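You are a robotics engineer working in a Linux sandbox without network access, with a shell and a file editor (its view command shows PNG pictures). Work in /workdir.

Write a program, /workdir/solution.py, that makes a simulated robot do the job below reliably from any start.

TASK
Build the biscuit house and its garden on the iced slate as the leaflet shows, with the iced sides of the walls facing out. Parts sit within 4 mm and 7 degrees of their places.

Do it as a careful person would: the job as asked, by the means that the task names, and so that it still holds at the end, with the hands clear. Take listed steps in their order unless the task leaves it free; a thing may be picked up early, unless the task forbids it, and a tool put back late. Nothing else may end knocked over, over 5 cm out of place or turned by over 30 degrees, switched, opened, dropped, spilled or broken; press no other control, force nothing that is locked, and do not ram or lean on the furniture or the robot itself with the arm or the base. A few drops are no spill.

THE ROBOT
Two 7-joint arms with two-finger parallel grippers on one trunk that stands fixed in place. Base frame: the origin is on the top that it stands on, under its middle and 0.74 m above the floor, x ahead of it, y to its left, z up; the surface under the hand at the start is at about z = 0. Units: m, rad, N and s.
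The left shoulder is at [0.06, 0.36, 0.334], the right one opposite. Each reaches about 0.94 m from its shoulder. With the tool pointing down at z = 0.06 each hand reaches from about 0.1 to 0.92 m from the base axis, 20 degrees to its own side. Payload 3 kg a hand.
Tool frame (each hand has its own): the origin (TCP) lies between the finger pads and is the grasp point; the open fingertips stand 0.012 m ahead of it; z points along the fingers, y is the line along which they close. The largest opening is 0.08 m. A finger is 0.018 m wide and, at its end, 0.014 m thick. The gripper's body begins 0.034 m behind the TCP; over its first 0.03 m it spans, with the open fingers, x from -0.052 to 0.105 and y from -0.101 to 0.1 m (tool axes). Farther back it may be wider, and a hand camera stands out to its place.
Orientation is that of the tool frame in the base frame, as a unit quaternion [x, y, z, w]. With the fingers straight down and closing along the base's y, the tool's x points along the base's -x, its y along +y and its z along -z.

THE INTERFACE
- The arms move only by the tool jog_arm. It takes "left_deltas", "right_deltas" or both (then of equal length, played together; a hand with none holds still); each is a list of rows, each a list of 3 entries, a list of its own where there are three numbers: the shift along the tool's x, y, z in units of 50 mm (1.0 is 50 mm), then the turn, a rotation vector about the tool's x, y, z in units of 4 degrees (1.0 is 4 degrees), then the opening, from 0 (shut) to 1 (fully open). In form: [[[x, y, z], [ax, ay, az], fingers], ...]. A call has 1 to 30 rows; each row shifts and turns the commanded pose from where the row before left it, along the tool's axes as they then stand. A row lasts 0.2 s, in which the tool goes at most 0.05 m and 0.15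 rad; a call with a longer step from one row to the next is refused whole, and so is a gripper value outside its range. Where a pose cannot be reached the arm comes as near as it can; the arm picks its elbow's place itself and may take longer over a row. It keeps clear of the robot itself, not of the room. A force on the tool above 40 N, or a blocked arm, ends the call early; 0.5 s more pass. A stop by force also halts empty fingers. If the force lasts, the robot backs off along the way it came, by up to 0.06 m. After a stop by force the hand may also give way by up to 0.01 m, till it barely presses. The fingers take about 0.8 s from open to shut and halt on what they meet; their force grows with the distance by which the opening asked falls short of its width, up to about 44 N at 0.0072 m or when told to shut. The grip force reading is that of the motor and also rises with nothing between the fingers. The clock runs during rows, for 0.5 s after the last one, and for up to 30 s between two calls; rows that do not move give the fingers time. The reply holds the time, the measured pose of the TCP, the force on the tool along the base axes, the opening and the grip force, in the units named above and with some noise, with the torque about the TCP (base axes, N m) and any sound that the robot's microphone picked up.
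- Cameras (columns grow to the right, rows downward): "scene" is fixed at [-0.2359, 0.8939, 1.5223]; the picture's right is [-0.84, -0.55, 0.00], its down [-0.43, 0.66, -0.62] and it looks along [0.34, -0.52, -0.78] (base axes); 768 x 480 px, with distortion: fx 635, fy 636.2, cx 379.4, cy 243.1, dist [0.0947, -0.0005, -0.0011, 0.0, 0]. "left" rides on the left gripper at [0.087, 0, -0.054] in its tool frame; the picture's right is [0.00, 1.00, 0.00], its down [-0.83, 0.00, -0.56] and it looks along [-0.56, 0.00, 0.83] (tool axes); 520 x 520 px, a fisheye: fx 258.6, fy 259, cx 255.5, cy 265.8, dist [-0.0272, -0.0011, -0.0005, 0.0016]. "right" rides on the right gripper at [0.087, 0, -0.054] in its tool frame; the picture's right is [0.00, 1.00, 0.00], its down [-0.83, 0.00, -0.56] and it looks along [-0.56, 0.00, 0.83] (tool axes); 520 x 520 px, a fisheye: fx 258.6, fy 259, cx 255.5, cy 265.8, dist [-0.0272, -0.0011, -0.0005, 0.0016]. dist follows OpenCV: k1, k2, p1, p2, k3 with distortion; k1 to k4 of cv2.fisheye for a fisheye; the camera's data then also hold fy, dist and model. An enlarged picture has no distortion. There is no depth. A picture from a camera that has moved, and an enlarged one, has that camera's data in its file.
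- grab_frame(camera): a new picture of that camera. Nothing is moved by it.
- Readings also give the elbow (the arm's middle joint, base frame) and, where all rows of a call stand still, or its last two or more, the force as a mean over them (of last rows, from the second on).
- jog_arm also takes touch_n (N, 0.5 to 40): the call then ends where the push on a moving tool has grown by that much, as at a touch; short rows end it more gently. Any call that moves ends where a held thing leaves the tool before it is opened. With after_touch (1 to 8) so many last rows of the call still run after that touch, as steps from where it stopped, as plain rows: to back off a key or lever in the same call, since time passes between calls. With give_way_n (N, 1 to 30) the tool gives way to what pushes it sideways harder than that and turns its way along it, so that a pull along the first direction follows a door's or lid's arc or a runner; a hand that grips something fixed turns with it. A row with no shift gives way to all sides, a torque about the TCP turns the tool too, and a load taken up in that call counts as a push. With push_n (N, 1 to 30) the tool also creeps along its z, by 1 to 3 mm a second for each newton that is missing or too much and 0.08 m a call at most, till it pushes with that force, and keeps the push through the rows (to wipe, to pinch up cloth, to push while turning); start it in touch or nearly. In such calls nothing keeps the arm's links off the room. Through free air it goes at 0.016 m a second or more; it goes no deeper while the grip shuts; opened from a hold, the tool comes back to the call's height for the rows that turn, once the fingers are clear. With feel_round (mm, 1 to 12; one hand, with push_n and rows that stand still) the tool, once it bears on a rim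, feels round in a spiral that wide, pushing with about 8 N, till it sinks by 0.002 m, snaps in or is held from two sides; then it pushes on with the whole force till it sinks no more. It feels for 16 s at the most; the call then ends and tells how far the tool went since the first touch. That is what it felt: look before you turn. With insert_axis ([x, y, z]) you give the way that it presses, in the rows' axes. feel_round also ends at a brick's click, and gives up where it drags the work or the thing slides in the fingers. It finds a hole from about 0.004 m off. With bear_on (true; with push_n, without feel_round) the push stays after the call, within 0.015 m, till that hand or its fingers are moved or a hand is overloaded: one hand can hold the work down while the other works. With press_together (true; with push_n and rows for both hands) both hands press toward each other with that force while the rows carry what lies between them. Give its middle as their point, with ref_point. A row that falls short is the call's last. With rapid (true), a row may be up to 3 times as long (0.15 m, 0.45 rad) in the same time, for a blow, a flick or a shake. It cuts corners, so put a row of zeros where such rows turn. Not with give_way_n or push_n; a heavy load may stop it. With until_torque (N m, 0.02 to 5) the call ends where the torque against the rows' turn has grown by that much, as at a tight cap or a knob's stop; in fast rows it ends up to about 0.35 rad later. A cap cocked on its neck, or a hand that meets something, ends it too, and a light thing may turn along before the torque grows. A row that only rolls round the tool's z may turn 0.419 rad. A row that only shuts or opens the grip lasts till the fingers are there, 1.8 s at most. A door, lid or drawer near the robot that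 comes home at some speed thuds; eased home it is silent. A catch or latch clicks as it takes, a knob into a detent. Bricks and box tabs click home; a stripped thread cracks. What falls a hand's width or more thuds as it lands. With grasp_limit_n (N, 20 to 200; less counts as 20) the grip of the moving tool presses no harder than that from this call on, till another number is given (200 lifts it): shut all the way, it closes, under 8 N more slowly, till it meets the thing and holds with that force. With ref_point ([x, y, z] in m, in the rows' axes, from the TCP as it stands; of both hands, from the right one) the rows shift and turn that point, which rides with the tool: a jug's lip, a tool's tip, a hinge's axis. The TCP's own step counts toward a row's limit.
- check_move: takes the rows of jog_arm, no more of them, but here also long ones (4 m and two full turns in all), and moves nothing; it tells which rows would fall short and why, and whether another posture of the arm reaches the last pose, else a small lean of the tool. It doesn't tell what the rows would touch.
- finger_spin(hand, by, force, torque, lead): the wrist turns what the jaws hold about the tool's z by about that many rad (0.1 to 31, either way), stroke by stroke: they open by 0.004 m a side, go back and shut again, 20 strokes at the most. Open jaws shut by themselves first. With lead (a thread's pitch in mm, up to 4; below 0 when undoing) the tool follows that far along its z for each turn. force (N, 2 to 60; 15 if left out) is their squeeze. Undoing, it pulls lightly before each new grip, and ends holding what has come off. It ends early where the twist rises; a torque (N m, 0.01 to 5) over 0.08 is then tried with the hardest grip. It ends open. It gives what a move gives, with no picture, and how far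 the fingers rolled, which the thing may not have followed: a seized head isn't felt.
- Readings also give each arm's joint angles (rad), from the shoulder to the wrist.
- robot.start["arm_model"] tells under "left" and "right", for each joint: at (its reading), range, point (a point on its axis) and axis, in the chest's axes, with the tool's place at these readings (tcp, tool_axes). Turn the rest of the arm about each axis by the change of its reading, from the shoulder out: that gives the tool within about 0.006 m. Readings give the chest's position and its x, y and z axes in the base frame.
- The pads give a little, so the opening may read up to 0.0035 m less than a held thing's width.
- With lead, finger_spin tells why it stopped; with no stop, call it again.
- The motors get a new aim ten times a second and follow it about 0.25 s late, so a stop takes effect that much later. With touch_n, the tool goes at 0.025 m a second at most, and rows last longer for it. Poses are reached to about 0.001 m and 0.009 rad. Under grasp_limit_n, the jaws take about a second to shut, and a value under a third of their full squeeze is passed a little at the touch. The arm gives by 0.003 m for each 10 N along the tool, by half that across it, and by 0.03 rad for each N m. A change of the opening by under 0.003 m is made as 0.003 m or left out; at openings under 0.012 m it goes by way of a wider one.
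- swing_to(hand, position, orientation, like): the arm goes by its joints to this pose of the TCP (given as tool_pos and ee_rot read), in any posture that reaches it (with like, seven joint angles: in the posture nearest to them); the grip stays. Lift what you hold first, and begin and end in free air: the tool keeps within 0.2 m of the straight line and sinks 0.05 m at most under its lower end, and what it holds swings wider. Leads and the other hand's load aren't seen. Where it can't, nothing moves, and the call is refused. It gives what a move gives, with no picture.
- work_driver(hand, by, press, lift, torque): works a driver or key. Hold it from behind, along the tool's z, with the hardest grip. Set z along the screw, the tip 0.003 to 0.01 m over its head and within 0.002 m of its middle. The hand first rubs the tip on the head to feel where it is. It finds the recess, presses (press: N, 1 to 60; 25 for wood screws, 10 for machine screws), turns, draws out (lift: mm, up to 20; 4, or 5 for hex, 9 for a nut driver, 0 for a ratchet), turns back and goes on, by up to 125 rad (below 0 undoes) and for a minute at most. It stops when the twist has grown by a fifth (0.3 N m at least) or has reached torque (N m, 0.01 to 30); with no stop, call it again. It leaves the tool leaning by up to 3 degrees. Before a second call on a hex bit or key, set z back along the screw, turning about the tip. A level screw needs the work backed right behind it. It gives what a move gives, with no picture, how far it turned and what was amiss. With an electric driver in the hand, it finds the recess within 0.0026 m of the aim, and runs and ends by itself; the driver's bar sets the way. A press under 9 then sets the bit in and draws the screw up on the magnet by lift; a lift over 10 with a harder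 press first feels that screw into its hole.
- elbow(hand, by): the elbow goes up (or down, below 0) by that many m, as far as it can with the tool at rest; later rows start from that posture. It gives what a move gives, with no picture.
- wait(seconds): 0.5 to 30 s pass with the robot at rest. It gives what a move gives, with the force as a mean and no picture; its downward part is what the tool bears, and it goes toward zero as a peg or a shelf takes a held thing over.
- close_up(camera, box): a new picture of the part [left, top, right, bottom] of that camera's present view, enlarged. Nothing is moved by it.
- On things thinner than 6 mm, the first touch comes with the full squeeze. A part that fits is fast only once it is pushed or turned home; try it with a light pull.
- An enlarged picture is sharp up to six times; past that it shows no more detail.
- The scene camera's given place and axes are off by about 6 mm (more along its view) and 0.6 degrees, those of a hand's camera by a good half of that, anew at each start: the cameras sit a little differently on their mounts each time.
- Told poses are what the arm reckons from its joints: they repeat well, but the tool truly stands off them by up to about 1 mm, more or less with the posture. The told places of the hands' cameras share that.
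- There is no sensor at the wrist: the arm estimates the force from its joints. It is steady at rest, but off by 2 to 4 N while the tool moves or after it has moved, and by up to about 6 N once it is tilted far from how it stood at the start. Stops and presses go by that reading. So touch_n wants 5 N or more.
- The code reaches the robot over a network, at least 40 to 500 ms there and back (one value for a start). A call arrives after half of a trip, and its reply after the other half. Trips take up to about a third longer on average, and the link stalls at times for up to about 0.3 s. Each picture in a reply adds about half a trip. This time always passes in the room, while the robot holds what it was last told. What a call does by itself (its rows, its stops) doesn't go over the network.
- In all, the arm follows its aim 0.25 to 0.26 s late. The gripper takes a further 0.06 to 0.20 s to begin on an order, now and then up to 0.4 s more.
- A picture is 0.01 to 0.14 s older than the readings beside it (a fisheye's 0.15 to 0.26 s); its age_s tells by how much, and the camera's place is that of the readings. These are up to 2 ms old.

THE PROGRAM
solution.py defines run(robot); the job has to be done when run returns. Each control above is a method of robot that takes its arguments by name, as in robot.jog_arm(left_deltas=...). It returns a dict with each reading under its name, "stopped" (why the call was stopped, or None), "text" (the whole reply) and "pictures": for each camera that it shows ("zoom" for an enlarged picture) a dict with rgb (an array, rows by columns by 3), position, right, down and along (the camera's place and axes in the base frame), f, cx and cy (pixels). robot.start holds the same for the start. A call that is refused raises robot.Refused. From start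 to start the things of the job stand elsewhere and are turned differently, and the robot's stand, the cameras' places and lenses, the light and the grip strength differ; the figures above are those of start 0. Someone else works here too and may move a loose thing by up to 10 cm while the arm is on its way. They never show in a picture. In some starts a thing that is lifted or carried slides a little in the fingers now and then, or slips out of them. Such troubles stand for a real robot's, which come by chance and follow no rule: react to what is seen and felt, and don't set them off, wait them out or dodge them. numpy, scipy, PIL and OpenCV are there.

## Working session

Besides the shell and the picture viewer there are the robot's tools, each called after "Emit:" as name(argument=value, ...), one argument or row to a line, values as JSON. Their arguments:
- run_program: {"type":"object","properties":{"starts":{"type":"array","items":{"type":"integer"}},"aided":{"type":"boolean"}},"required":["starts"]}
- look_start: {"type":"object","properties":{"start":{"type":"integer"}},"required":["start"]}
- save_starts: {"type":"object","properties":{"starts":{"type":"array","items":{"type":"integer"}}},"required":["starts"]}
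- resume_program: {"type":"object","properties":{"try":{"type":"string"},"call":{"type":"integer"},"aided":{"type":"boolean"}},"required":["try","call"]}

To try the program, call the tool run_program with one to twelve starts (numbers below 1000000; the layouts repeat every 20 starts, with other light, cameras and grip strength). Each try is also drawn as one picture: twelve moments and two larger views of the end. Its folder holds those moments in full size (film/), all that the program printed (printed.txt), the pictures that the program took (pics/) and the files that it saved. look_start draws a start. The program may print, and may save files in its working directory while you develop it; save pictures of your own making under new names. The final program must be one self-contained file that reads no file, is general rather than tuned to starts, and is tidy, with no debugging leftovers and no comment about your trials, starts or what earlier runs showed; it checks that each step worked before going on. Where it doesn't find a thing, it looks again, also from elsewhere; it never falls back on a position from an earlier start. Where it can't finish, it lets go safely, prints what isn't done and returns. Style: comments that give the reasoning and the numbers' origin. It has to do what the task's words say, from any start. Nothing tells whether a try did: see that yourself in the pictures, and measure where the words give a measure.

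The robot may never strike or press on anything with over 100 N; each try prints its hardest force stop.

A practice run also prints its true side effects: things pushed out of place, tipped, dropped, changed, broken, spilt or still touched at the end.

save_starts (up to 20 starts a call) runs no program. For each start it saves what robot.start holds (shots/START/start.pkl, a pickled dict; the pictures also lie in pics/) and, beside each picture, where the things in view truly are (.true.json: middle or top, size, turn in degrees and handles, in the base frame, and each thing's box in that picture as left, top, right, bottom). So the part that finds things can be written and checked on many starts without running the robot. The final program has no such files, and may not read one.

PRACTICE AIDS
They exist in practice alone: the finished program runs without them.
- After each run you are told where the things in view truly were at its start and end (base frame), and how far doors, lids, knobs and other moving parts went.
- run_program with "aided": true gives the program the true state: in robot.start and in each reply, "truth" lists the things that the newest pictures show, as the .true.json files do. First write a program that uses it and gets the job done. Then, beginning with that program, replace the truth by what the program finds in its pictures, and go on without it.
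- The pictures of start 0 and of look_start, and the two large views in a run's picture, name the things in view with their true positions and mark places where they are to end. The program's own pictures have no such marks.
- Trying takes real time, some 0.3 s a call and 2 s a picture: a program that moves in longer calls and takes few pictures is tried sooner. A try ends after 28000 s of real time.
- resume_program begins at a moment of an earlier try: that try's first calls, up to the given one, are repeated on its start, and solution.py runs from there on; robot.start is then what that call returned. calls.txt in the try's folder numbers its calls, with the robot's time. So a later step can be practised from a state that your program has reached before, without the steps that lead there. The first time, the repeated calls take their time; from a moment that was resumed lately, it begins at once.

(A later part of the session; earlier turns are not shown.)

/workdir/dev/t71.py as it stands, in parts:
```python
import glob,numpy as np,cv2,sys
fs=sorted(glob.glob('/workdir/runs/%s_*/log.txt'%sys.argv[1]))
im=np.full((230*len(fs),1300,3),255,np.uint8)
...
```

```bash
cd /workdir && cat src/h_paths.py src/i_grasps.py
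```

```text
# ---------------------------------------------------------------- ways through the room

TRAVEL_HEIGHT = 0.24    # the finished house is 0.12 high, and a gable hangs 0.08 under the TCP
LOW_TRAVEL_HEIGHT = 0.16    # where the arm can't go straight up that far
OPTICAL_AXIS = radians(56)      # below the horizon, with the fingers straight down
# Postures of either arm that hold its hand about 0.43 high, ever farther out at its side of the bench.
PARKING = np.array([(-0.5, -0.8, 0, 2.6, 0, 1.3, 0), (-1.1, -0.3, 0, 2.1, 0, 1.3, 0), (-1.7, 0.2, 0, 1.5, 0, 1.4, 0)])
ARM_ROOM = 0.03         # between the two arms; the robot itself stops them at about 0.015


def viewpoint(arm, target, heading, pitch, distance):
    """The tool's pose that shows the target from this direction, leaning as little as it can."""
    lean = np.clip(0.0, pitch - OPTICAL_AXIS - radians(22), pitch - OPTICAL_AXIS + radians(8))
    T = tool_down(heading, lean)
    sight = math.cos(pitch) * level(heading) - math.sin(pitch) * Z
    T[:3, 3] = target - distance * sight - T[:3, :3] @ arm.eye.mount[:3, 3]
    return T


def at_travel_height(pose):
    return raised(pose, max(0.0, TRAVEL_HEIGHT - pose[2, 3]))


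def shortfall(value, wanted):
    """0 where the value is as wanted, rising to 1 where it is nil."""
    return np.clip(1 - value / wanted, 0, None) ** 2


def posture_chain(arm, poses, solids, other):
    """The best postures for straight moves through these poses, as (cost, postures), or None.
    `other` are the other arm's bodies.

    During such moves the arm keeps near its present posture, so the first one decides them all.
    """
    kinematics = arm.kinematics
    starts = kinematics.postures(poses[0])
    chain = kinematics.follow(starts[kinematics.slack(starts) > 0.07][::2], poses)
    if not len(chain):
        return None
    flat = chain.reshape(-1, 7)
    tools, spheres = kinematics.forward(flat)
    own = kinematics.self_clearance(tools, spheres) - 0.03      # the robot itself stops at about 0.025
    links = (solids.distance(spheres[:, MOVING_LINKS]) - RADII[MOVING_LINKS]).min(1) - 0.01
    room = clearance(arm, flat, other.near(poses[-1][:3, 3], 0.45), with_load=False) - ARM_ROOM
    cost = (flat ** 2 @ [0.04, 0, 0.12, 0, 0.15, 0, 0] + shortfall(kinematics.slack(flat), 0.35)
            + 2 * shortfall(np.array([own, links, room]), 0.04).sum(0))
    cost[(own < 0) | (links < 0) | (room < 0)] = np.inf
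    cost = cost.reshape(chain.shape[:2]).max(1) + 0.02 * norm(chain[:, 0] - arm.joints, axis=1)
    return (cost.min(), chain[cost.argmin()]) if np.isfinite(cost.min()) else None


def clearance(arm, joints, solids, with_load=True):
    """How far hand, load and links stay from the solids, for each posture."""
    tools, spheres = arm.kinematics.forward(joints)
    skin = np.r_[COARSE_BODY_SKIN, finger_skin(round(arm.gap, 2), 0.05)]
    if arm.load and with_load:
        skin = np.r_[skin, apply(inv(arm.grasp), arm.load.kind.skin[::3])]
    points = skin @ np.swapaxes(tools[:, :3, :3], 1, 2) + tools[:, None, :3, 3]
    return np.minimum(solids.distance(points).min(1),
                      (solids.distance(spheres[:, MOVING_LINKS]) - RADII[MOVING_LINKS]).min(1))


def route(arm, goal, solids):
    """Postures that lead to the goal on straight lines between the joint angles, or None.
    Random trees grow from both ends, mostly by way of the folded arm, until they meet; then the way
    is shortened. The hand stays low and keeps pointing down: high over its shoulder, the robot
    would choose quite another posture than the one asked for."""
    kinematics, chance, ends = arm.kinematics, np.random.default_rng(0), np.array([arm.joints, goal])

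    def margins(line):
        tools, spheres = kinematics.forward(line)
        return np.c_[clearance(arm, line, solids), kinematics.self_clearance(tools, spheres),
                     tools[:, 2, 3], -tools[:, 2, 3], -tools[:, 2, 2]]

    least = np.minimum([0.03, 0.03, TRAVEL_HEIGHT - 0.05, -0.56, 0.5],
                       margins(ends).min(0) - [0.004, 0.004, 0.05, 0.03, 0.3])

    def advance(a, b):
        """The farthest that the arm gets from a towards b, less a margin where it is blocked."""
        line = np.linspace(a, b, int(norm(b - a) / 0.1) + 3)
        blocked = (margins(line) < least).any(1)
        return line[max(0, blocked.argmax() - 2)] if blocked.any() else b

    def grow(tree, aim):
        branch = min(tree, key=lambda way: norm(way[-1] - aim))
        tree.append(branch + [advance(branch[-1], aim)])
        return tree[-1]

    trees = [[arm.joints]], [[goal]]
    for i in range(150):
        aim = ends[0] + chance.uniform(size=7) * (ends[1] - ends[0])
        aim[1:6] += chance.uniform() * (PARKING[0] - aim)[1:6]
        aim += min(0.2 + i / 100, 0.8) * chance.normal(size=7) * [1, 0.5, 0.7, 0.5, 0.5, 0.5, 1]
        first = grow(trees[i % 2], np.clip(aim, kinematics.low + 0.2, kinematics.high - 0.2)) if i else trees[0][0]
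        second = grow(trees[1 - i % 2], first[-1])
        if second[-1] is first[-1]:
            way, short = (first + second[-2::-1])[::(-1) ** i], []
            while len(way) > 1:
                way = way[next((k for k in range(len(way) - 1, 1, -1) if advance(way[0], way[k]) is way[k]), 1):]
                short.append(way[0])
            return short
    return None


def is_direct(arm, start, end):
    """Whether swing_to has no reason to leave this line in joint space: the tool must keep within
    0.2 m of the straight way and sink less than 0.05 m."""
    path = arm.kinematics.forward(np.linspace(start, end, 11))[0][:, :3, 3]
    bow = norm(path - np.linspace(path[0], path[-1], 11), axis=1).max()
    return bow < 0.12 and path[:, 2].min() > min(path[0, 2], path[-1, 2]) - 0.03


def swing_along(arm, end, retries=2):
    """Follows a line in joint space, in halves where it is not direct or the robot refuses it.
    Gives up where the arm lands in another posture, from which the line may not be free."""
    start = arm.joints
    if is_direct(arm, start, end):
        if arm.swing(end):
            return np.abs(arm.joints - end).max() < 0.25
        retries -= 1
    return retries >= 0 and swing_along(arm, (start + end) / 2, retries) and swing_along(arm, end, retries)


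class Pilot:
    """Brings the arms from one place to another, clear of the scene and of each other."""

    def __init__(self, scene):
        self.scene = scene

    def go(self, arm, goal):
        self.rise(arm)
        other = arm.other.bodies()
        for _ in range(3 if clearance(arm, goal, other)[0] > 0.7 * ARM_ROOM else 0):
            # The shoulder's housing may have to turn close by the other hand.
            before, fixed = arm.joints, self.scene.solids() + MAST
            postures = route(arm, goal, fixed + other) or route(arm, goal, fixed + other.grown(-0.012))
            if postures and all(swing_along(arm, end) for end in postures):
                return True
            if np.allclose(arm.joints, before, atol=0.02):
                break
        note("no route", arm.hand)
        return False

    def rise(self, arm):
        """Takes a low hand straight up; to the full height only if its posture allows that."""
        top, height = at_travel_height(arm.pose), arm.pose[2, 3]
        if height < TRAVEL_HEIGHT - 0.04 and len(arm.kinematics.follow(arm.joints[None], [arm.pose, top])):
            arm.move(top)
        elif height < LOW_TRAVEL_HEIGHT - 0.01:
            arm.move(raised(arm.pose, LOW_TRAVEL_HEIGHT - height))

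    def make_room(self, arm, postures, wanted):
        """Parks the other arm as far out as it takes to leave this much room round these postures."""
        other = arm.other
        rooms = [clearance(arm, postures, other.bodies(q)).min(initial=wanted) for q in [other.joints, *PARKING]]
        for room, parking in sorted(zip(rooms[1:], PARKING), key=lambda option: -option[0]):
            if room < rooms[0] + 0.005 or self.go(other, parking):
                return

    def visit(self, arm, postures):
        """Goes to the first posture, with room made for all of them. Where the way there is blocked,
        more room is made, and at last the arm starts anew from its own side."""
        self.rise(arm)
        self.make_room(arm, np.r_[postures, np.linspace(arm.joints, postures[0], 8)[2:]], 0.07)
        if self.go(arm, postures[0]):
            return True
        self.go(arm, PARKING[0])
        self.make_room(arm, np.r_[postures, np.linspace(arm.joints, postures[0], 8)[2:]], 0.15)
        return self.go(arm, postures[0])

    def go_to_one_of(self, arm, choices, keep_clear=None):
        """Goes to the best of these (cost, pose) pairs. The other arm makes room, unless the
        room that it needs is given."""
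        solids, options = self.scene.solids() + MAST, []
        for cost, pose in sorted(choices, key=lambda choice: choice[0]):
            if len(options) > 1 and options[0][0] < cost + 0.1:
                break
            other = keep_clear or arm.other.bodies(PARKING[-1])
            chain = posture_chain(arm, [pose], solids, other)
            if chain and clearance(arm, chain[1], solids + other)[0] > 0.04:
                options = sorted(options + [(cost + chain[0], chain[1])], key=lambda option: option[0])
        return any(self.go(arm, postures[0]) if keep_clear else self.visit(arm, postures)
                   for _, postures in options[:4])

# ---------------------------------------------------------------- choosing a grasp

APPROACH = 0.06         # the hand looks at a part from so far above its grasp
FINGER_ROOMS = (0.005, 0.0), (0.003, 1.0)   # between an open pad and the part on the way to it, and its cost
RELEASE_ROOM = 0.004    # the same, after letting go


def backed_off(tool, distance):
    """The tool lifted as steeply as it can be without moving along the line on which it closes."""
    return shift(*distance * unit(Z - tool[2, 1] * tool[:3, 1])) @ tool


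def fingertip_depth(tool):
    """How far the lowest corner of a fingertip lies under the middle of the pads."""
    return -(PAD_END - PAD_MIDDLE) * tool[2, 2] + 0.009 * abs(tool[2, 0])


def slant_cost(tool):
    return 0.75 * math.acos(np.clip(-tool[2, 2], -1, 1)) ** 2 + 0.5 * tool[2, 1] ** 2


def grasps(part, grips):
    """The tool's poses in the part's frame, each with the width there and a cost for its slant."""
    kind, lies = part.kind, part.pose[2, 2] < 0.7
    floor = apply(part.pose, kind.mesh.points)[:, 2].min()
    for frame, width, cost in grips:
        for lean in np.radians(np.arange(-110, 120, 10)) if lies else kind.leans:
            pads = part.pose @ frame @ tool_down(0, lean)
            if not lies:    # a slanting fingertip reaches lower by its corner, so the grasp moves up
                pads = backed_off(pads, fingertip_depth(tool_down(0, lean)) - (PAD_END - PAD_MIDDLE))
            if pads[2, 2] < -0.5 and abs(pads[2, 1]) < 0.3:
                pads = backed_off(pads, max(0, floor + 0.002 - pads[2, 3] + fingertip_depth(pads)))
                yield inv(part.pose) @ pads @ shift(z=-PAD_MIDDLE), width, cost + slant_cost(pads)


def crowding(tools, gap, solids, own=Solids()):
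    """What it costs to have the hand at these poses among the solids; infinite if it would touch.
    `own` is the part that lies between the fingers."""
    solids, cost = solids.near(tools[-1][:3, 3], 0.22), 0.0
    for skin, things, least, wanted in ((finger_skin(round(gap, 3)), solids, 0.001, 0.005),
                                        (BODY_SKIN, solids + own, 0.003, 0.015)):
        gaps = np.min([things.distances(apply(tool, skin)).min(1) for tool in tools], 0) - least
        if gaps.min() < 0:
            return np.inf
        cost += shortfall(gaps, wanted).sum()
    return cost


def column(scene, arm, tools, solids):
    """The cost and the postures for going down through these poses from above. It costs more where
    this arm has failed before, and on the other arm's side of the bench, since that one has to make way."""
    cost = max(0.0, -arm.side * tools[-1][1, 3] - 0.1) + sum(
        3 for failed, end in scene.dead_ends for tool in tools
        if failed is arm and is_within(apart(tool, end), (0.015, radians(18))))
    for extra, height in enumerate((TRAVEL_HEIGHT, LOW_TRAVEL_HEIGHT)):
        top = raised(tools[0], max(0.03, height - tools[0][2, 3]))
        chain = posture_chain(arm, [top] + tools, solids, arm.other.bodies(PARKING[-1]))
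        if chain:
            return cost + chain[0] + 0.5 * extra, chain[1]
    return np.inf, None


class Plan:
    """Which arm takes a part how, and its postures, from the top down, at both ends of the move."""

    def __init__(self, arm, grasp, width, opening, taking, putting=None):
        self.arm, self.grasp, self.width, self.opening = arm, grasp, width, opening
        self.taking, self.putting, self.cost = taking, putting, None


def cheapest(choices):
    """The best plan, or None. A choice is a cost with either a plan or further choices, whose costs
    add to it. The cheapest one is always followed up first, so most are never worked out."""
    heap, order = [(0.0, 0, choices)], itertools.count(1)
    while heap:
        cost, _, choice = heapq.heappop(heap)
        if isinstance(choice, Plan):
            choice.cost = cost
            return choice
        for extra, further in choice:
            if np.isfinite(extra):
                heapq.heappush(heap, (cost + extra, next(order), further))
    return None


def plan_move(scene, arms, part, way, failures=(), grips=None):
    """The best plan to take the part and bring it along this way (in the base frame), or None.
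    For a part that is in a hand already, only the putting down is planned. An arm's grasp that
    has failed before is chosen less readily. With grips of its own, the move doesn't turn the part."""
    solids, fixed, known = scene.solids(without=part) + scene.columns, scene.solids() + MAST, {}

    def once(function, *arguments, key):
        """Turning a round part at its place leads to the same poses again and again."""
        key = function, key[0], (key[1].round(4) + 0).tobytes()
        if key not in known:
            known[key] = function(*arguments)
        return known[key]

    def room_to_take(grasp, width, opening):
        taking = [backed_off(part.pose @ grasp, distance) for distance in (APPROACH, 0.025, 0)]
        yield crowding(taking[1:], opening, solids, part.solids), room_to_put(arms, grasp, width, opening, taking[::2])

    def room_to_put(arms, grasp, width, opening, taking):
        for angle in [0.0] if grips else part.kind.turns:
            putting = [pose @ turn(angle * Z) @ grasp for pose in way]
            cost = slant_cost(putting[-1]) + once(crowding, [backed_off(putting[-1], 0.025)] + putting[1:],
                                                  width + 2 * RELEASE_ROOM, solids, key=(None, putting[-1]))
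            for arm in arms:
                doubt = sum(a is arm and is_within(apart(g, grasp), (0.006, radians(15))) for a, g in failures)
                yield cost + doubt, postures(arm, grasp, width, opening, taking, [putting[0], putting[-1]])

    def postures(arm, grasp, width, opening, taking, putting):
        cost, first = once(column, scene, arm, taking, fixed, key=(arm, taking[-1])) if taking else (0.0, None)
        if np.isfinite(cost):
            extra, second = once(column, scene, arm, putting, fixed, key=(arm, putting[-1]))
            yield cost + extra, Plan(arm, grasp, width, opening, first, second)

    for arm in arms:
        if arm.load is part:
            return cheapest(room_to_put([arm], arm.grasp, arm.gap, None, None))
    return cheapest((cost + extra, room_to_take(grasp, width, min(width + 2 * room, MAX_GAP)))
                    for grasp, width, cost in grasps(part, grips or part.kind.grips) for room, extra in FINGER_ROOMS)


def plan_drag(scene, arms, part):
    """For a star that lies where no hand fits round it: a plan to draw it into the open with one
    fingertip on its top, and the shift. The open hand slants so that the rest of it stays clear."""
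    solids, fixed = (scene.solids(without=part) + scene.columns).near(part.middle, 0.35), scene.solids() + MAST
    floor, radius = scene.floor(part.middle), part.kind.radius
    low, tall = solids.above(floor + 0.002), fixed.above(0.06)
    slants = []     # each with its lowest corner at the origin
    for heading, lean, tilt in itertools.product(around(36), (30, 40, 50), (-40, -30, -20, -10, 10, 20, 30, 40)):
        slant = tool_down(heading, radians(lean)) @ turn(radians(tilt) * X)
        corners = apply(slant, finger_skin(MAX_GAP))
        slants.append(shift(*-corners[corners[:, 2].argmin()]) @ slant)

    def openness(point):
        """Beyond 0.2 from the arms' columns, 0.11 from other tall things and 0.03 from low ones, a hand is free."""
        return (min(0.2, scene.columns.distance(point + 0.06 * Z)) + min(0.11, tall.distance(point + 0.06 * Z))
                + 2 * min(0.03, low.distance(point) - radius))

    def touches(step):
        # Pressed ahead of its middle, the star trails behind the fingertip instead of swerving.
        for ahead, aside, cost in ((0.4, 0, 0.0), (0.6, 0, 0.4), (0.6, -0.8, 0.8), (0.6, 0.8, 0.8)):
            spot = part.middle + apply(turn(aside * Z), ahead * radius * unit(step)) + STAR_THICKNESS / 2 * Z
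            for tool in shift(*spot) @ slants:
                if solids.distance(apply(tool, COARSE_BODY_SKIN)).min() > 0.003:
                    yield cost + slant_cost(tool), room([raised(tool, APPROACH), tool, shift(*step) @ tool])

    def room(tools):
        yield crowding(tools + [blend(*tools[1:], 0.5)], MAX_GAP, solids), postures(tools)

    def postures(tools):
        for arm in arms:
            cost, chain = column(scene, arm, tools, fixed)
            yield cost, Plan(arm, inv(part.pose) @ tools[1], None, MAX_GAP, chain)

    def gain(step):
        line = part.middle + np.outer(np.linspace(0, 1, 12), step)
        gaps = low.distance(line)
        is_free = gaps.min() >= min(gaps[0], radius) and {scene.floor(point) for point in line} == {floor}
        return is_free * (openness(line[-1]) - openness(line[0]) - 0.1 * norm(step))

    ways = [step for length in (0.03, 0.06, 0.10, 0.15)
            for step in sorted((length * level(heading) for heading in around(24)), key=gain)[-2:]]
    for step in sorted(ways, key=gain, reverse=True):
        if gain(step) > 0.01 and (plan := cheapest(touches(step))):
            return plan, step
    return None, None
```

```bash
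cd /workdir && cat src/j_looking.py; cat dev/hooks.py; cat dev/lib.py
```

```text
# ---------------------------------------------------------------- looking

SLATE_CORNERS = lattice([-SLATE_HALF[0], SLATE_HALF[0]], [-SLATE_HALF[1], SLATE_HALF[1]], [0, ICING_TOP])
# The directions from which the left hand surveys its half of the bench; the right one mirrors them:
# target x and y, heading and pitch in degrees, distance.
OVERVIEW = (0.33, 0.0, -30, 78, 0.42)
BENCH_VIEWS = [(0.42, 0.27, 0, 58, 0.34), (0.36, 0.30, 90, 68, 0.36), (0.28, 0.40, -175, 72, 0.36),
               (0.38, 0.38, -80, 72, 0.36)]
GOOD_FIT, POOR_FIT = 0.33, 0.2      # see quality()
# What to expect of the slate in a view, given another one: each posture has its own error.
BETWEEN_POSTURES = [0.002, 0.002, 0.001, radians(0.15), radians(0.15), radians(0.3)]
# The pads fix a part along the line on which they close; it may slide and swivel between them.
IN_THE_FINGERS = [0.003, 0.001, 0.002, 0.02, 0.1, 0.04]


def alike(kind):
    """Until their icing has been looked at, the two gables are alike."""
    return DOOR_GABLE if kind is WINDOW_GABLE else kind


def slate_rims(slate):
    """The piped rims of grooves and sockets, which hide the foot of a part."""
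    return SLATE_SOLIDS.at(slate).only(slice(1, None))


def fit_held(kind, pose, pads, own, watched, slate, solids, looseness=1.0):
    """Fits a held part and the slate together, in the holding hand's view and the other one's.
    `slate` is as the other hand sees it. Gives the poses of both as the holding arm reckons, and
    how well the views agree with the part's."""
    spreads = np.array(BETWEEN_POSTURES + IN_THE_FINGERS)
    if kind in STARS + [TIP]:
        spreads[11] = 0.15
    elif kind.colours == "biscuit":     # gripped by its faces, it lies flat on the pads
        spreads[[9, 11]] = 0.004
    spreads[6:] *= looseness
    in_pads, hiding = inv(pads) @ pose, solids + slate_rims(slate)

    def poses(numbers):
        S, P = slate @ nudge(numbers[:6]), pads @ nudge(numbers[6:]) @ in_pads
        return S, P, slate @ inv(S) @ P

    def match(numbers, reach):
        S, P, seen = poses(numbers)
        return [match_slate(own, S, reach, solids + kind.solids.at(P)), match_part(kind, P, own, reach, hiding),
                match_part(kind, seen, watched, reach, hiding)]

    offset = inv(slate) @ fit_slate(own, slate, solids + kind.solids.at(pose))[0]
    numbers = np.r_[offset[:3, 3], rotvec_of(offset), np.zeros(6)]
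    numbers[6:] = best_guess(match(numbers, 0.007)[1:], lambda six: poses(np.r_[numbers[:6], six])[1:], spreads[6:])
    for reach in (0.002, 0.0013, 0.001):
        matches = match(numbers, reach)
        numbers = solve(lambda u: np.concatenate([softened(m.misses(T)) for m, T in zip(matches, poses(u))]),
                        spreads, numbers)
    S, P, seen = poses(numbers)
    note("  held", [(len(m.points), float(round(agreement([m], T), 2))) for m, T in zip(matches, (S, P, seen))],
         (numbers * np.array([1000] * 3 + [57.3] * 3 + [1000] * 3 + [57.3] * 3)).round(1).tolist())
    return S, P, (agreement(matches[1:2], P) + agreement(matches[2:], seen)) / 2


class Lookout:
    """Takes the pictures that tell where things are, and keeps the scene up to date."""

    def __init__(self, arms, pilot):
        self.arms, self.pilot, self.scene = arms, pilot, pilot.scene
        self.is_watched = False

    def aim(self, arm, target, heading, pitch, distance):
        """Brings the camera to see the target from about this direction (in degrees)."""
        choices = [(abs(turned) / 60 + steeper / 12 + 12 * farther,
                    viewpoint(arm, target, radians(heading + turned), radians(pitch + steeper), distance + farther))
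                   for turned in (0, 15, -15, 30, -30, 60, -60) for steeper in (0, 8, 16) for farther in (0, 0.05)]
        arm.open_wide()
        if not self.pilot.go_to_one_of(arm, choices):
            return False
        arm.rest()
        return True

    def overview(self, arm):
        x, y, heading, pitch, distance = OVERVIEW
        if not self.aim(arm, np.array([x, y, 0]), heading * arm.side, pitch, distance):
            raise Trouble("the %s hand can't get over the bench" % arm.hand)
        return arm.snap()

    def bench_views(self, arm, turned=0):
        views = []
        for x, y, heading, pitch, distance in BENCH_VIEWS:
            target = np.array([x, y * arm.side, 0])
            if self.aim(arm, target, (heading + turned) * arm.side, pitch, distance):
                views += [arm.snap(), arm.snap(disc(target, 0.17))]
        return views

    def calibrate(self, arm):
        """Calibrates the arm's camera on the slate; gives its views of the bench. Where the
        close views don't agree, the slate was moved in between, and it starts anew."""
        for _ in range(3):
            wide = self.overview(arm)
            slate = spot_slate(wide)
            close = [arm.snap(disc(slate[:3, 3], 0.15)) for heading in (-130, -40, 50)
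                     if self.aim(arm, slate[:3, 3], heading * arm.side, 76, 0.33)]
            views = [wide] + self.bench_views(arm)
            slate = calibrate(arm.eye, close + views[:1] + views[1::2], slate)
            agreed = [agreement([match_slate(view, slate, 0.0015, Solids())], slate) for view in close]
            note("calibrated", arm.hand, np.round(agreed, 2), slate[:3, 3].round(4), round(math.degrees(yaw_of(slate)), 2))
            if len(agreed) > 1 and min(agreed) > 0.4:
                arm.eye.white, self.scene.slate = white_of(close, slate), slate
                return views
        raise Trouble("the slate was not found")

    def free_arms(self):
        return [arm for arm in self.arms if not arm.load]

    def survey(self, places, views=None):
        """Finds the boards and the parts for these places anew: where they were before, anywhere
        on the bench, fallen into their places, and at last in pictures from other sides."""
        scene = self.scene
        views = views or [view for arm in self.free_arms() for view in self.bench_views(arm)]
        scene.read_bench(views)
        before = [part for part in scene.parts if not part.place]
        scene.parts = [part for part in scene.parts if part.place]
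        missing, found = [alike(place.kind) for place in places], []

        def look(least, candidates=None):
            for part in scene.find(missing, candidates or scene.likely_stances(missing, views), views, least):
                missing.remove(part.kind)
                found.append(part)

        if before:
            look(GOOD_FIT, [(alike(part.kind), [slightly_turned(part.kind, part.pose)]) for part in before])
        look(GOOD_FIT)
        look(0.8 * GOOD_FIT)
        if missing:
            views = views + [view for arm in self.free_arms() for view in self.bench_views(arm, 45)]
            look(0.8 * GOOD_FIT)
            look(POOR_FIT, [(alike(p.kind), [slightly_turned(p.kind, scene.slate @ p.pose)]) for p in places[:3]])
            look(POOR_FIT)
        redness = {part: self.face_out(part, views) for part in found if part.kind in (DOOR_GABLE, WALL)}
        gables = sorted((part for part in redness if part.kind is DOOR_GABLE), key=redness.get)
        wanted = [place.kind for place in places]
        if WINDOW_GABLE in wanted and gables and (DOOR_GABLE not in wanted or redness[gables[0]] < 0.05):
            gables[0].kind = WINDOW_GABLE

    def face_out(self, part, views):
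        """Turns a biscuit's frame so that the icing is on its -y side; gives the share of red there."""
        solids = self.scene.part_solids(part)
        shares = decoration(part, views, solids)
        for side in (1, -1):
            arm = max(self.free_arms(), key=lambda arm: arm.side * part.middle[1])
            if np.ptp(shares.sum(1)) < 0.04 and self.aim(arm, part.middle, math.degrees(yaw_of(part.pose)) + 90 * side,
                                                         50, 0.26):
                views = views + [arm.snap(disc(part.middle, 0.08))]
                shares = decoration(part, views, solids)
        note("icing", part.kind.name, shares.round(2).tolist())
        if shares[1].sum() > shares[0].sum():
            part.pose = part.pose @ turn(pi * Z)
        return shares[:, 1].max()

    def confirm(self, arm, part):
        """Measures a part from just above its grasp; tells whether it is still there."""
        kind = part.kind
        view = arm.snap(apply(part.pose, kind.mesh.points))
        solids = self.scene.part_solids(part) + kind.rack.at(part.pose)
        pose = search(kind, slightly_turned(kind, part.pose), lattice(steps(0.004, 0.002), steps(0.004, 0.002), [0]),
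                      [view], solids)[1]
        tilt = 0.02 if part.is_upright else 0.1
        # The tip's ribs are too fine for that search to tell how it is turned.
        pose, agreed = max((refine(kind, guess, [view], [0.002, 0.002, 0.0005, tilt, tilt, 0.1], solids)
                            for guess in (slightly_turned(kind, pose) if kind is TIP else [pose])),
                           key=lambda fit: fit[1])
        rating = quality(kind, pose, agreed, [view], solids)
        note(" confirm", kind.name, round(rating, 2), round(agreed, 2), show(inv(part.pose) @ pose))
        keep("confirm", kind, pose, [view], solids)
        if rating > POOR_FIT:
            self.scene.lay(part, pose)
        return rating > POOR_FIT

    def post_watcher(self, arm, goal, postures):
        """Brings the other hand's camera to where it sees a part at its goal, and the slate,
        from another side than the holding hand's camera does."""
        watcher, target = arm.other, goal.middle
        tool = arm.kinematics.forward(postures[-1])[0][0]
        own_sight = unit(target - (tool @ arm.eye.mount)[:3, 3])
        hiding = self.scene.part_solids() + self.scene.room.above(0.03) + arm.bodies(postures[-1]) + MAST
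        skin = apply(goal.pose, goal.kind.skin)
        rim = apply(self.scene.slate, slate_edges(Z)[0][::8])
        choices = []
        for heading, pitch, distance in itertools.product(around(18), (22, 30, 40, 52), (0.32, 0.40, 0.50, 0.62)):
            pose = viewpoint(watcher, target, heading, radians(pitch), distance)
            camera = (pose @ watcher.eye.mount)[:3, 3]
            across = norm(np.cross(own_sight, unit(target - camera)))
            seen = (1 - hiding.hide(camera, skin).mean()) * (1 - hiding.hide(camera, rim).mean())
            cramped = 10 * max(0, 0.2 - pose[0, 3])         # beside the mast
            choices.append((5 * (1 - seen * across) + 3 * distance + abs(pitch - 30) / 100 + cramped, pose))
        watcher.open_wide()
        self.is_watched = self.pilot.go_to_one_of(watcher, choices, union(arm.bodies(joints) for joints in postures))
        note(" watcher", self.is_watched, show(inv(shift(*target)) @ shift(*watcher.pose[:3, 3])))
        watcher.rest()

    def both_views(self, arm, part):
        """The hand's own view and the watcher's, with the slate as the watcher sees it. Where the
        other hand has found no place to watch from, the own camera stands in for it."""
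        scene, watcher = self.scene, arm.other if self.is_watched else arm
        watched = watcher.snap(np.r_[apply(scene.slate, SLATE_CORNERS), apply(part.pose, part.kind.skin)])
        slate, agreed = fit_slate(watched, scene.slate, scene.part_solids(part) + part.solids)
        note("  slate", round(agreed, 2), show(inv(scene.slate) @ slate))
        if agreed < 0.35:
            keep("lost", part.kind, scene.slate, [watched], scene.part_solids(part) + part.solids)
            raise Trouble("the slate is not where it was")
        return arm.snap(), watched, slate

    def gauge(self, arm, is_known=True):
        """Measures where the part sits in the fingers, and where the slate is as this arm reckons.
        Gives both views, brought into line with that. Near its place much of the part is hidden,
        so a grasp that is known already gives way only to a fit that is clearly better."""
        part, kind = arm.load, arm.load.kind
        part.pose, pads = arm.pose @ inv(arm.grasp), arm.pose @ shift(z=PAD_MIDDLE)
        own, watched, seen_slate = self.both_views(arm, part)
        solids = self.scene.part_solids()

        def fit(guess, looseness, best=(None, None, -1)):
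            new = fit_held(kind, guess, pads, own, watched, seen_slate, solids, looseness)
            return new if new[2] > best[2] + 0.07 else best

        best = fit(part.pose, 0.25 if is_known else 1)
        if is_known and best[2] < 0.85:
            best = fit(part.pose, 1, best)
        if best[2] < 0.65:
            # It may have slid, swivelled between the pads or, as a star, turned round its axis.
            poses = [pads @ turn(radians(a) * Y) @ inv(pads) @ part.pose @ turn(radians(b) * Z)
                     for a in range(-30, 31, 6) for b in ((-15, 0, 15, 30) if kind in STARS else (0,))]
            shifts = lattice(steps(0.009, 0.003), [0], np.arange(-0.006, 0.016, 0.003)) @ pads[:3, :3].T
            best = fit(search(kind, poses, shifts, [own, watched], solids + slate_rims(seen_slate))[1], 1, best)
        slate, pose, agreed = best
        if agreed < 0.35 and arm.squeeze < FIRM:
            arm.lose()
        watched.told = slate @ inv(seen_slate) @ watched.told
        keep("gauge", kind, pose, [own, watched], solids + slate_rims(slate))
        self.scene.set_slate(slate)
        if agreed > 0.3:
            part.pose, arm.grasp = pose, inv(pose) @ arm.pose
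        return [own, watched]

    def remeasure(self, part, place, views):
        """Fits a part at its place; tells whether it is there. Much of it is hidden there, so the fit
        starts from what the place allows: in a slot, a part can only lean."""
        kind, solids = part.kind, self.scene.part_solids(part) + slate_rims(self.scene.slate)
        seat = min((self.scene.slate @ place.pose @ turn(angle * Z) for angle in kind.turns),
                   key=lambda pose: apart(pose, part.pose)[1])
        spreads = [0.001, 0.0005, 0.0007, 0.04, 0.02, 0.01] if place.is_slot else [0.0015, 0.0015, 0.001, 0.02, 0.02, 0.08]
        pose, agreed = refine(kind, seat, views, spreads, solids, frame=seat @ shift(z=0.005))
        if agreed < 0.8:
            loose = refine(kind, part.pose, views, [0.005] * 3 + [0.1, 0.1, 0.25], solids)
            note("  loose", round(agreed, 2), round(loose[1], 2), show(inv(seat) @ loose[0]))
            pose, agreed = loose if loose[1] > agreed + 0.15 else (pose, agreed)
        note(" remeasure", kind.name, round(agreed, 2), show(inv(seat) @ pose))
        keep("remeasure%d" % (1000 * place.pose[0, 3]), kind, pose, views, solids)
        if agreed > 0.4:
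            part.pose = pose
        return agreed > 0.4

    def inspect(self, arm, part, place):
        """Measures a part that this hand has just let go of; tells whether it is there."""
        own, watched, slate = self.both_views(arm, part)
        watched.told = self.scene.slate @ inv(slate) @ watched.told
        return self.remeasure(part, place, [own, watched])

    def slate_views(self):
        """Close views of the slate from several sides, all brought into line with its pose in the
        scene. If they don't show it where it was, it is looked for from above."""
        scene, arms = self.scene, self.free_arms()
        for _ in range(3):
            fits, corners = [], apply(scene.slate, np.r_[SLATE_CORNERS, SLATE_CORNERS * [0.8, 0.8, 8]])
            for arm, heading in itertools.product(arms, (-130, -40, 30)[:4 - len(arms)]):
                if self.aim(arm, apply(scene.slate, 0.04 * Z), heading * arm.side, 52, 0.33):
                    view = arm.snap(corners)
                    fits.append((view, *fit_slate(view, scene.slate, scene.part_solids())))
            note(" slate views", [round(fit[2], 2) for fit in fits])
            fits = [fit for fit in fits if fit[2] > 0.5]
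            if len(fits) > 1:
                scene.set_slate(planar(*np.mean([fit[1][:2, 3] for fit in fits], 0), 0, yaw_of(fits[0][1])))
                for view, slate, _ in fits:
                    view.told = scene.slate @ inv(slate) @ view.told
                return [fit[0] for fit in fits]
            view = self.overview(arms[0])
            scene.set_slate(spot_slate(view))
            scene.set_slate(fit_slate(view, scene.slate, scene.part_solids())[0])
        raise Trouble("the slate was not found")


# ---- development hooks
import pickle,time,traceback,os
np.set_printoptions(precision=4,suppress=True,linewidth=200)
LOG=open('log.txt','w');CALLS=[0];T0=time.time();CLOCK=[0]
os.makedirs('k',exist_ok=True)
TROUBLES=[0]
def note(*w):
    TROUBLES[0]+=w[0]=='TROUBLE'
    print('%4d'%CALLS[0],*w,file=LOG,flush=True)
def show(T): return '['+' '.join('%.1f'%v for v in np.r_[T[:3,3]*1000,np.degrees(rotvec_of(T))])+']'
def freeze(v): return {k:x for k,x in v.__dict__.items() if k not in('open_pixels','colour_odds')}|{'lens':v.lens.__dict__,'eye':{k:x for k,x in v.eye.__dict__.items() if k!='lens'},'robot_bodies':v.robot_bodies.__dict__,'rgb':cv2.imencode('.png',v.rgb)[1]}
def keep(tag,kind,pose,views,solids):
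    pickle.dump((tag,kind.name,pose,[freeze(v) for v in views],solids.__dict__),open('k/%04d_%s_%s.pkl'%(CALLS[0],tag,kind.name.replace(' ','')),'wb'))
TRACE=open('trace.txt','w')
USUAL=('head pan','clock','left_','right_','chest','stops so far','left joints allow','right joints allow')
CAP=[7500];MAXT=[4]
class Cap(BaseException): pass
_call=Arm.call
def call(self,control,**a):
    CALLS[0]+=1
    if time.time()-T0>CAP[0] or TROUBLES[0]>MAXT[0]: raise Cap()
    try: r=_call(self,control,**a)
    except Trouble:
        note('SLIP at',control,self.hand,show(self.pose),'other',show(self.other.pose),'clock',CLOCK[0]);raise
    CLOCK[0]=r.get('clock',CLOCK[0])
    odd=[l for l in r['text'].splitlines() if not l.startswith(USUAL)]
    print(CALLS[0],CLOCK[0],round(time.time()-T0),control,self.hand,show(self.pose),self.joints,a.get('like') and np.array(a['like']),self.gap,r.get(self.hand+'_ft_force'),odd if control not in('close_up','grab_frame') else '',file=TRACE,flush=True)
    if control not in('close_up','grab_frame','check_move') and odd: note('   !!',control,self.hand,' | '.join(odd)[:330],'F',r.get(self.hand+'_ft_force'),'gap',self.gap)
    return r
Arm.call=call
_read=Scene.read_bench
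def read_bench(self,views):
    keep('survey',WALL,self.slate,views,self.part_solids());_read(self,views)
Scene.read_bench=read_bench
def all_places(b): return b.places
def dump_state(b):
    s=b.scene;P=all_places(b)
    pickle.dump(dict(eyes=[(a.eye.correction,a.eye.white) for a in b.arms],slate=s.slate,boards=s.boards,racks=s.racks.__dict__,room=s.room.__dict__,area=s.area,joints=[a.joints for a in b.arms],
        parts=[(p.kind.name,p.pose,P.index(p.place) if p.place in P else None) for p in s.parts],done=[p.part is not None for p in P]),open('k/%04d_state.pkl'%CALLS[0],'wb'))
def load_state(b,f):
    d=pickle.load(open(f,'rb'));s=b.scene;P=all_places(b);K={p.kind.name:p.kind for p in P}
    for a,e in zip(b.arms,d['eyes']):a.eye.correction,a.eye.white=e
    s.slate,s.boards,s.area=d['slate'],d['boards'],d['area'];s.racks=Solids();s.racks.__dict__.update(d['racks']);s.room=Solids();s.room.__dict__.update(d['room'])
    s.parts=[]
    for p,x in zip(P,d['done']):p.part=x or None
    for n,T,i in d['parts']:
        p=Part(K[n],T);s.parts.append(p)
        if i is not None:p.place=P[i];P[i].part=p;P[i].is_done=True
    return d
_fill=Builder.fill
def fill(self,place):
    dump_state(self);note('== FILL',place.kind.name,'clock',CLOCK[0],'real',round(time.time()-T0));return _fill(self,place)
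Builder.fill=fill
def layout(robot):
    return min(range(20),key=lambda n:norm(np.subtract(pickle.load(open('/workdir/shots/%d/start.pkl'%n,'rb'))['left_tool_pos'],robot.start['left_tool_pos'])))
_run=run
def run(robot):
    note('cwd',os.getcwd(),'layout',int(os.getcwd().split('start')[-1].split('_')[0])%20)
    try:_run(robot)
    except Cap: note('CAP');print('dev cap')
    except Exception: note(traceback.format_exc());print(traceback.format_exc()[-600:])
    note('END real',round(time.time()-T0),'cpu',round(time.process_time()),'MB',__import__('resource').getrusage(0).ru_maxrss//1000)
import glob,pickle,json,os,sys,time,types
import numpy as np
np.set_printoptions(precision=4,suppress=True,linewidth=170)
for _f in sorted(glob.glob('/workdir/src/*.py')): exec(compile(open(_f).read(),_f,'exec'),globals())
def start_of(n): return pickle.load(open(f'/workdir/shots/{n%20}/start.pkl','rb'))
def truth(n):
    al={}
    for f in glob.glob(f'/workdir/shots/{n%20}/pics/*.true.json'):
        for x in json.load(open(f))['things']: al[(x['name'],tuple(x['centre']))]=x
    return list(al.values())
def thaw(d,eye):
    v=View.__new__(View);v.__dict__.update(d);l=Lens.__new__(Lens);l.__dict__.update(d['lens']);v.lens=l
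    b=Solids();b.__dict__.update(d['robot_bodies']);v.robot_bodies=b;v.eye=eye;return v
def load_survey(d):
    eyes={};out=[]
    for h,t,v in pickle.load(open(d+'/views.pkl','rb')):
        if h not in eyes:
            e=Eye.__new__(Eye);e.mount=inv(v['tool'])@v['told'];e.correction=np.eye(4);e.white=np.ones(3,np.float32);eyes[h]=e
        w=thaw(v,eyes[h]);w.lens.centre=w.lens.centre+(0 if w.lens.bend is None else np.array(FISHEYE_OFFSET));w.tag=t;w.hand=h;out.append(w)
    return out,eyes
SURVEYS=sorted(glob.glob('/workdir/runs/009_start*')+glob.glob('/workdir/runs/010_start*'))
def num(d): return int(d.split('start')[-1].split('_')[0].split('/')[0])
def save(ims,cols=None,f='/workdir/pics/m.png'):
    ims=[np.uint8(np.clip(i,0,255)) for i in ims];ims=[np.dstack([i]*3) if i.ndim==2 else i for i in ims]
    cols=cols or len(ims);h=max(i.shape[0] for i in ims);w=max(i.shape[1] for i in ims)
    m=np.zeros((h*((len(ims)+cols-1)//cols),w*cols,3),np.uint8)
    for k,i in enumerate(ims):m[k//cols*h:k//cols*h+i.shape[0],k%cols*w:k%cols*w+i.shape[1]]=i
    cv2.imwrite(f,m[...,::-1])
def six(T): return np.r_[T[:3,3]*1000,np.degrees(rotvec_of(T))].round(2)
KINDS={'door gable':DOOR_GABLE,'round window gable':WINDOW_GABLE,'biscuit wall':WALL,'biscuit roof':ROOF,'wafer roll':ROLL,'chocolate stick':STICK,'large star biscuit':STARS[0],'medium star biscuit':STARS[1],'small star biscuit':STARS[2],'tiny star biscuit':STARS[3],'meringue tip':TIP,'sugar snowman':SNOWMAN,'biscuit fence':FENCE}
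def true_parts(n):
    out=[]
    for x in truth(n):
        if x['name'] in KINDS:
            k=KINDS[x['name']];y=radians(x['yaw']+(90 if k is ROLL else 0));z=x['centre'][2]-x['size'][2]/2
            out.append((k,planar(*x['centre'][:2],z,y),x))
    return out
def calibrated(d):
    f=d+'/cal.pkl';vs,eyes=load_survey(d)
    if not os.path.exists(f):
        r={}
        for h in HANDS:
            mine=[v for v in vs if v.hand==h]
            s=calibrate(eyes[h],[v for v in mine if v.tag in('mid','calz','b0','b1','b3')],spot_slate(mine[0]));r[h]=(eyes[h].correction,s)
        pickle.dump(r,open(f,'wb'))
    r=pickle.load(open(f,'rb'))
    for h in HANDS:
        eyes[h].correction=r[h][0];g=np.array([(x,y,ICING_TOP) for x in np.arange(.03,.06,.004) for y in np.arange(-.03,.08,.004)])
        eyes[h].white=white_of([v for v in vs if v.hand==h and v.tag=='calz'],r[h][1])
    return vs,eyes,r['left'][1]
def mask(v,k,T):
    m=np.zeros(v.rgb.shape[:2],np.uint8)
    for f in k.mesh.faces: cv2.fillPoly(m,[np.int32(v.project(apply(T,f))*8)],1,shift=3)
    return m

PAL={'biscuit':(200,80,0),'wafer':(255,255,0),'chocolate':(120,0,200),'green':(0,220,0),'meringue':(0,255,255),'sugar':(255,255,255),'red':(255,0,0),'board':(110,110,110),'table':(60,60,60)}
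def classes(v): return sum(v.likeness(k)[...,None]*np.float32(c) for k,c in PAL.items())

def overlay(v,k,T,size=260,solids=Solids(),rad=None):
    c=v.project(apply(T,k.middle));r=(rad or k.radius*1.25)/v.pixel_size(apply(T,k.middle));sc=size/(2*r)
    M=np.float32([[sc,0,size/2-sc*c[0]],[0,sc,size/2-sc*c[1]]]);im=cv2.warpAffine(v.rgb,M,(size,size),flags=cv2.INTER_CUBIC)
    m=match_part(k,T,v,.001,solids);P=outline(k,T,v)[0]
    for p in v.project(apply(T,P)): cv2.circle(im,tuple(np.int32((M@np.r_[p,1])*8).tolist()),6,(0,0,255),-1,shift=3)
    for p,e in zip((m.pixels+m.peaks[:,None]*m.normals)[m.found],m.misses(T)): cv2.circle(im,tuple(np.int32((M@np.r_[p,1])*8).tolist()),6,(0,255,0) if abs(e)<2.5 else (255,0,0),-1,shift=3)
    return im[::-1,::-1].copy()

class FakeRobot:
    def __init__(s,n): s.start=start_of(n)
def true_scene(n):
    T={x['name']:x for x in truth(n)};sc=Scene([])
    g=T['door gable'];s=T['chocolate stick'];sl=T['iced slate']
    G=planar(*g['centre'][:2],0,radians(g['yaw']+90));S=planar(*s['centre'][:2],0,radians(s['yaw']+90))
    sc.boards=[G@shift(-.036,-.052),S@shift(-.1,.095)];sc.slate=planar(*sl['centre'][:2],0,radians(sl['yaw']))
    sc.room=furniture(max(b[0,3] for b in sc.boards)+.14,-.58 if g['centre'][1]<.33 else -.53 if n==15 else -.48)+box(1.2,1.2,(-.1,0))
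    for k,P,x in true_parts(n):
        if k is ROOF:P[2,3]=.018
        if k is TIP and x['tilt']>45:P=shift(*x['centre'])@turn(-1.02*Z)@ALONG_X@shift(*-k.middle)
        sc.parts.append(Part(k,P));sc.racks+=k.rack.at(P)
    have=[p.kind for p in sc.parts]
    for k,P in((TIP,S@shift(-.09,0,.01)),(SNOWMAN,G@shift(-.135,-.13,.01)),(STARS[3],S@shift(-.18,0,.01))):
        if k not in have and sc.part_solids().distance(P[:3,3]+.005*Z)>.02:sc.parts.append(Part(k,P))
    return sc

ALLK={k.name:k for k in KINDS.values()}
def kept(run,call,tag=''):
    f=sorted(glob.glob('/workdir/runs/%s*/k/%04d_%s*.pkl'%(run,call,tag)))[0]
    tag,name,pose,vs,sol=pickle.load(open(f,'rb'));out=[]
    for d in vs:
        e=Eye.__new__(Eye);e.__dict__.update(d['eye']);v=thaw(d,e);v.rgb=cv2.imdecode(d['rgb'],1);out.append(v)
    S=Solids();S.__dict__.update(sol);return ALLK[name],pose,out,S
def dots(im,M,px,col,r=6):
    for p in px:
        if abs(p).max()<3000: cv2.circle(im,tuple(np.int32((M@np.r_[p,1])*8).tolist()),r,col,-1,shift=3)
def rect(half,z,mid=(0,0),n=40):
    t=np.linspace(-1,1,n);o=np.ones(n);return np.c_[np.r_[np.c_[t,o],np.c_[t,-o],np.c_[o,t],np.c_[-o,t]]*half+mid,np.full(4*n,z)]
def crop(v,c,rad,size):
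    p=v.project(c);r=rad/v.pixel_size(c);sc=size/(2*r);M=np.float32([[sc,0,size/2-sc*p[0]],[0,sc,size/2-sc*p[1]]])
    return cv2.warpAffine(v.rgb,M,(size,size),flags=cv2.INTER_CUBIC),M
def ov(run,call,tag='',size=520,rad=None):
    k,T,vs,S=kept(run,call,tag);return [overlay(v,k,T,size,S,rad) for v in vs]
def ovs(run,call,slate=None,tag='',size=520,rad=None):
    k,T,vs,S=kept(run,call,tag);out=[]
    for v in vs:
        im=overlay(v,k,T,size,S,rad)[::-1,::-1].copy()
        if slate is not None:
            _,M=crop(v,apply(T,k.middle),rad or k.radius*1.25,size)
            m=match_slate(v,slate,.0007,S.only(S.poses[:,2,3]>.03)+k.solids.at(T));P=apply(slate,slate_edges(apply(inv(slate),v.position))[0])
            dots(im,M,v.project(P),(255,0,255));e=np.abs(m.misses(slate))<2;mp=(m.pixels+m.peaks[:,None]*m.normals)[m.found];dots(im,M,mp[e],(0,255,255));dots(im,M,mp[~e],(255,128,0))
        out.append(im[::-1,::-1])
    return out
def state(run,call=None):
    fs=sorted(glob.glob('/workdir/runs/%s*/k/*_state.pkl'%run));f=fs[-1] if call is None else [x for x in fs if int(x.split('/')[-1][:4])<=call][-1]
    return pickle.load(open(f,'rb'))
class KinRobot:
    class Refused(Exception): pass
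    def __init__(s,n): s.start=start_of(n);s.swings=[]
def builder(run,call,n=None):
    d=state(run,call);b=Builder(KinRobot(num(run) if n is None else n));s=b.scene;P=[p for st in b.steps for p in st];K={p.kind.name:p.kind for p in P}
    for a,e,q in zip(b.arms,d['eyes'],d['joints']):a.eye.correction,a.eye.white=e;a.joints=q;a.pose=a.kinematics.forward(q)[0][0]
    s.slate,s.boards,s.area=d['slate'],d['boards'],d['area'];s.racks=Solids();s.racks.__dict__.update(d['racks']);s.room=Solids();s.room.__dict__.update(d['room'])
    for p,x in zip(P,d['done']):p.part=x or None
    for nm,T,i in d['parts']:
        p=Part(K[nm],T);s.parts.append(p)
        if i is not None:p.place=P[i];P[i].part=p;P[i].is_done=True
    return b,P
def swing_stats(a,q0,q1):
    Q=np.linspace(q0,q1,25);t,sp=a.kinematics.forward(Q);o=a.other.bodies()
    skin=COARSE_BODY_SKIN@np.swapaxes(t[:,:3,:3],1,2)+t[:,None,:3,3]
    def c(S): return min(S.distance(skin).min(),(S.distance(sp[:,MOVING_LINKS])-RADII[MOVING_LINKS]).min())
    p=t[:,:3,3];return np.array([c(o),c(MAST),a.kinematics.self_clearance(t,sp).min(),norm(p-np.linspace(p[0],p[-1],25),axis=1).max(),min(p[0,2],p[-1,2])-p[:,2].min(),a.kinematics.slack(q1),np.abs(q1-q0).max()])
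import re
def at_call(run,call):
    """Builder with the scene of the last fill and the joints at this call."""
    b,P=builder(run,call);A={a.hand:a for a in b.arms}
    for l in open('/workdir/runs/%s/trace.txt'%run):
        w=l.split()
        if int(w[0])>call:break
        a=A[w[4]];a.joints=np.array(re.findall(r'\[([^\]]*)\]',l)[1].split(),float);a.pose=a.kinematics.forward(a.joints)[0][0]
    return b,P
def parts_of(arm,q,S):
    t,sp=arm.kinematics.forward(q);skin=COARSE_BODY_SKIN@np.swapaxes(t[:,:3,:3],1,2)+t[:,None,:3,3]
    return np.round([S.distance(skin).min(),(S.distance(sp[:,MOVING_LINKS])-RADII[MOVING_LINKS]).min()],3)
```

```bash
cd /workdir && grep -H "SLIP at" runs/0{14,15,16,18,19,21,23}_*/log.txt | sed 's/runs\///; s/\/log.txt//; s/other.*//' | cut -c1-130; ls runs/023_start66 | head -20; sed -n 1,60p src/f_slate.py
```

```text
015_start10: 101 SLIP at jog_arm right [396.0 401.2 178.5 -122.3 122.1 11.1] 
015_start4: 253 SLIP at jog_arm left [419.3 -164.4 152.2 0.2 -179.9 0.2] 
016_start13: 364 SLIP at jog_arm left [299.4 81.9 101.9 92.7 -113.9 -45.6] 
016_start2: 200 SLIP at jog_arm left [393.1 174.2 176.7 121.8 -122.4 10.7] 
016_start4: 220 SLIP at jog_arm right [386.1 273.4 241.0 125.9 -128.5 -0.7] 
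018_start30: 106 SLIP at swing_to right [218.0 51.4 239.8 -174.1 33.5 15.3] 
021_start55: 102 SLIP at jog_arm right [395.2 341.0 199.1 -120.8 123.4 10.4] 
021_start55: 415 SLIP at jog_arm left [258.2 280.6 55.6 -98.4 -96.8 -45.8] 
021_start55: 601 SLIP at jog_arm left [256.9 280.8 240.0 -99.3 -96.5 -46.4] 
021_start60: 260 SLIP at jog_arm right [420.0 -262.4 206.8 63.4 -153.2 7.9] 
021_start65: 605 SLIP at jog_arm right [421.3 -465.6 45.5 53.8 -162.2 4.6] 
023_start63:  64 SLIP at jog_arm left [457.9 392.9 211.5 -124.9 129.3 -0.2] 
023_start68: 393 SLIP at swing_to right [441.2 -158.4 241.8 -32.7 176.8 -0.5] 
023_start74: 262 SLIP at jog_arm right [421.6 -164.9 225.2 63.6 -153.3 8.4] 
023_start74: 597 SLIP at swing_to left [393.5 -12.9 245.2 171.4 -44.7 16.2] 
calls.txt
film.png
k
log.txt
printed.txt
solution.py
trace.txt

# ---------------------------------------------------------------- fitting models to edges

def edge_normals(view, points, tangents, outward):
    """The pixels of edge points, and the edge's outward normals in the picture."""
    pixels = view.project(points)
    normals = unit(view.project(points + 1e-4 * tangents) - pixels)[:, ::-1] * [1, -1]
    return pixels, normals * np.sign(((view.project(points + 1e-4 * outward) - pixels) * normals).sum(1))[:, None]


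def profiles(view, image, points, tangents, outward, reach):
    """The image across each edge point, from inside to outside, averaged a little along the edge.
    Gives the points' pixels, their normals, the offsets along those, and the values there."""
    pixels, normals = edge_normals(view, points, tangents, outward)
    along = normals[:, ::-1] * [1, -1]
    offsets = np.arange(-math.ceil(reach) - 3, math.ceil(reach) + 3.1, 0.5)
    spots = (pixels[:, None, None] + offsets[:, None, None] * normals[:, None, None]
             + np.arange(-2, 3)[:, None] * along[:, None, None])
    return pixels, normals, offsets, sample(image, spots).mean(2)


def slope(values):
    """The rise over 1.5 px along each profile."""
    kernel = np.float32([[-1, -2, -2, 0, 2, 2, 1]]) / 5
    return cv2.filter2D(values, -1, kernel, borderType=cv2.BORDER_REPLICATE)


class Matches:
    """The edge points of a model that one view has in sight, and where it shows them.

    For each point: its place in the model, its pixel and normal at the pose looked at, and the
    strength of the edge at the offsets along that normal, in units of the least that counts.
    The match is the best peak within `reach` pixels, where near ones are preferred.
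    """

    def __init__(self, view, pose, points, pixels, normals, offsets, strength, reach):
        self.view, self.points, self.pixels, self.normals = view, points, pixels, normals
        self.offsets, self.strength = offsets, strength
        middle = strength[:, 1:-1]
        is_peak = (middle >= strength[:, :-2]) & (middle > strength[:, 2:]) & (np.abs(offsets[1:-1]) <= reach)
        rated = is_peak * middle * np.exp(-0.5 * (offsets[1:-1] / reach) ** 2)
        rows, best = np.arange(len(rated)), rated.argmax(1)
        a, b, c = (strength[rows, best + i] for i in range(3))
        self.found = rated[rows, best] > 1
        self.peaks = offsets[best + 1] + 0.25 * np.clip((a - c) / np.minimum(a - 2 * b + c, -1e-9), -1, 1)
        size = norm(apply(pose, points) - view.position, axis=1) / view.lens.focal[0]
        # An edge is good to 0.3 px and the models to 0.25 mm; wide searches are trusted less.
        self.spread = np.sqrt(0.3 ** 2 + (0.00025 / size) ** 2 + (reach / 6) ** 2)

    def offsets_at(self, pose):
        return ((self.view.project(apply(pose, self.points)) - self.pixels) * self.normals).sum(1)

    def misses(self, pose):
        """How far off the model is at this pose, in units of the expected spread."""
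        return ((self.offsets_at(pose) - self.peaks) / self.spread)[self.found]


def best_guess(matches, poses, spreads):
    """The numbers for which the models' `poses` lie on the most edges. Random trials that narrow
    down, unlike a descent, don't get caught on a neighbouring edge."""
```

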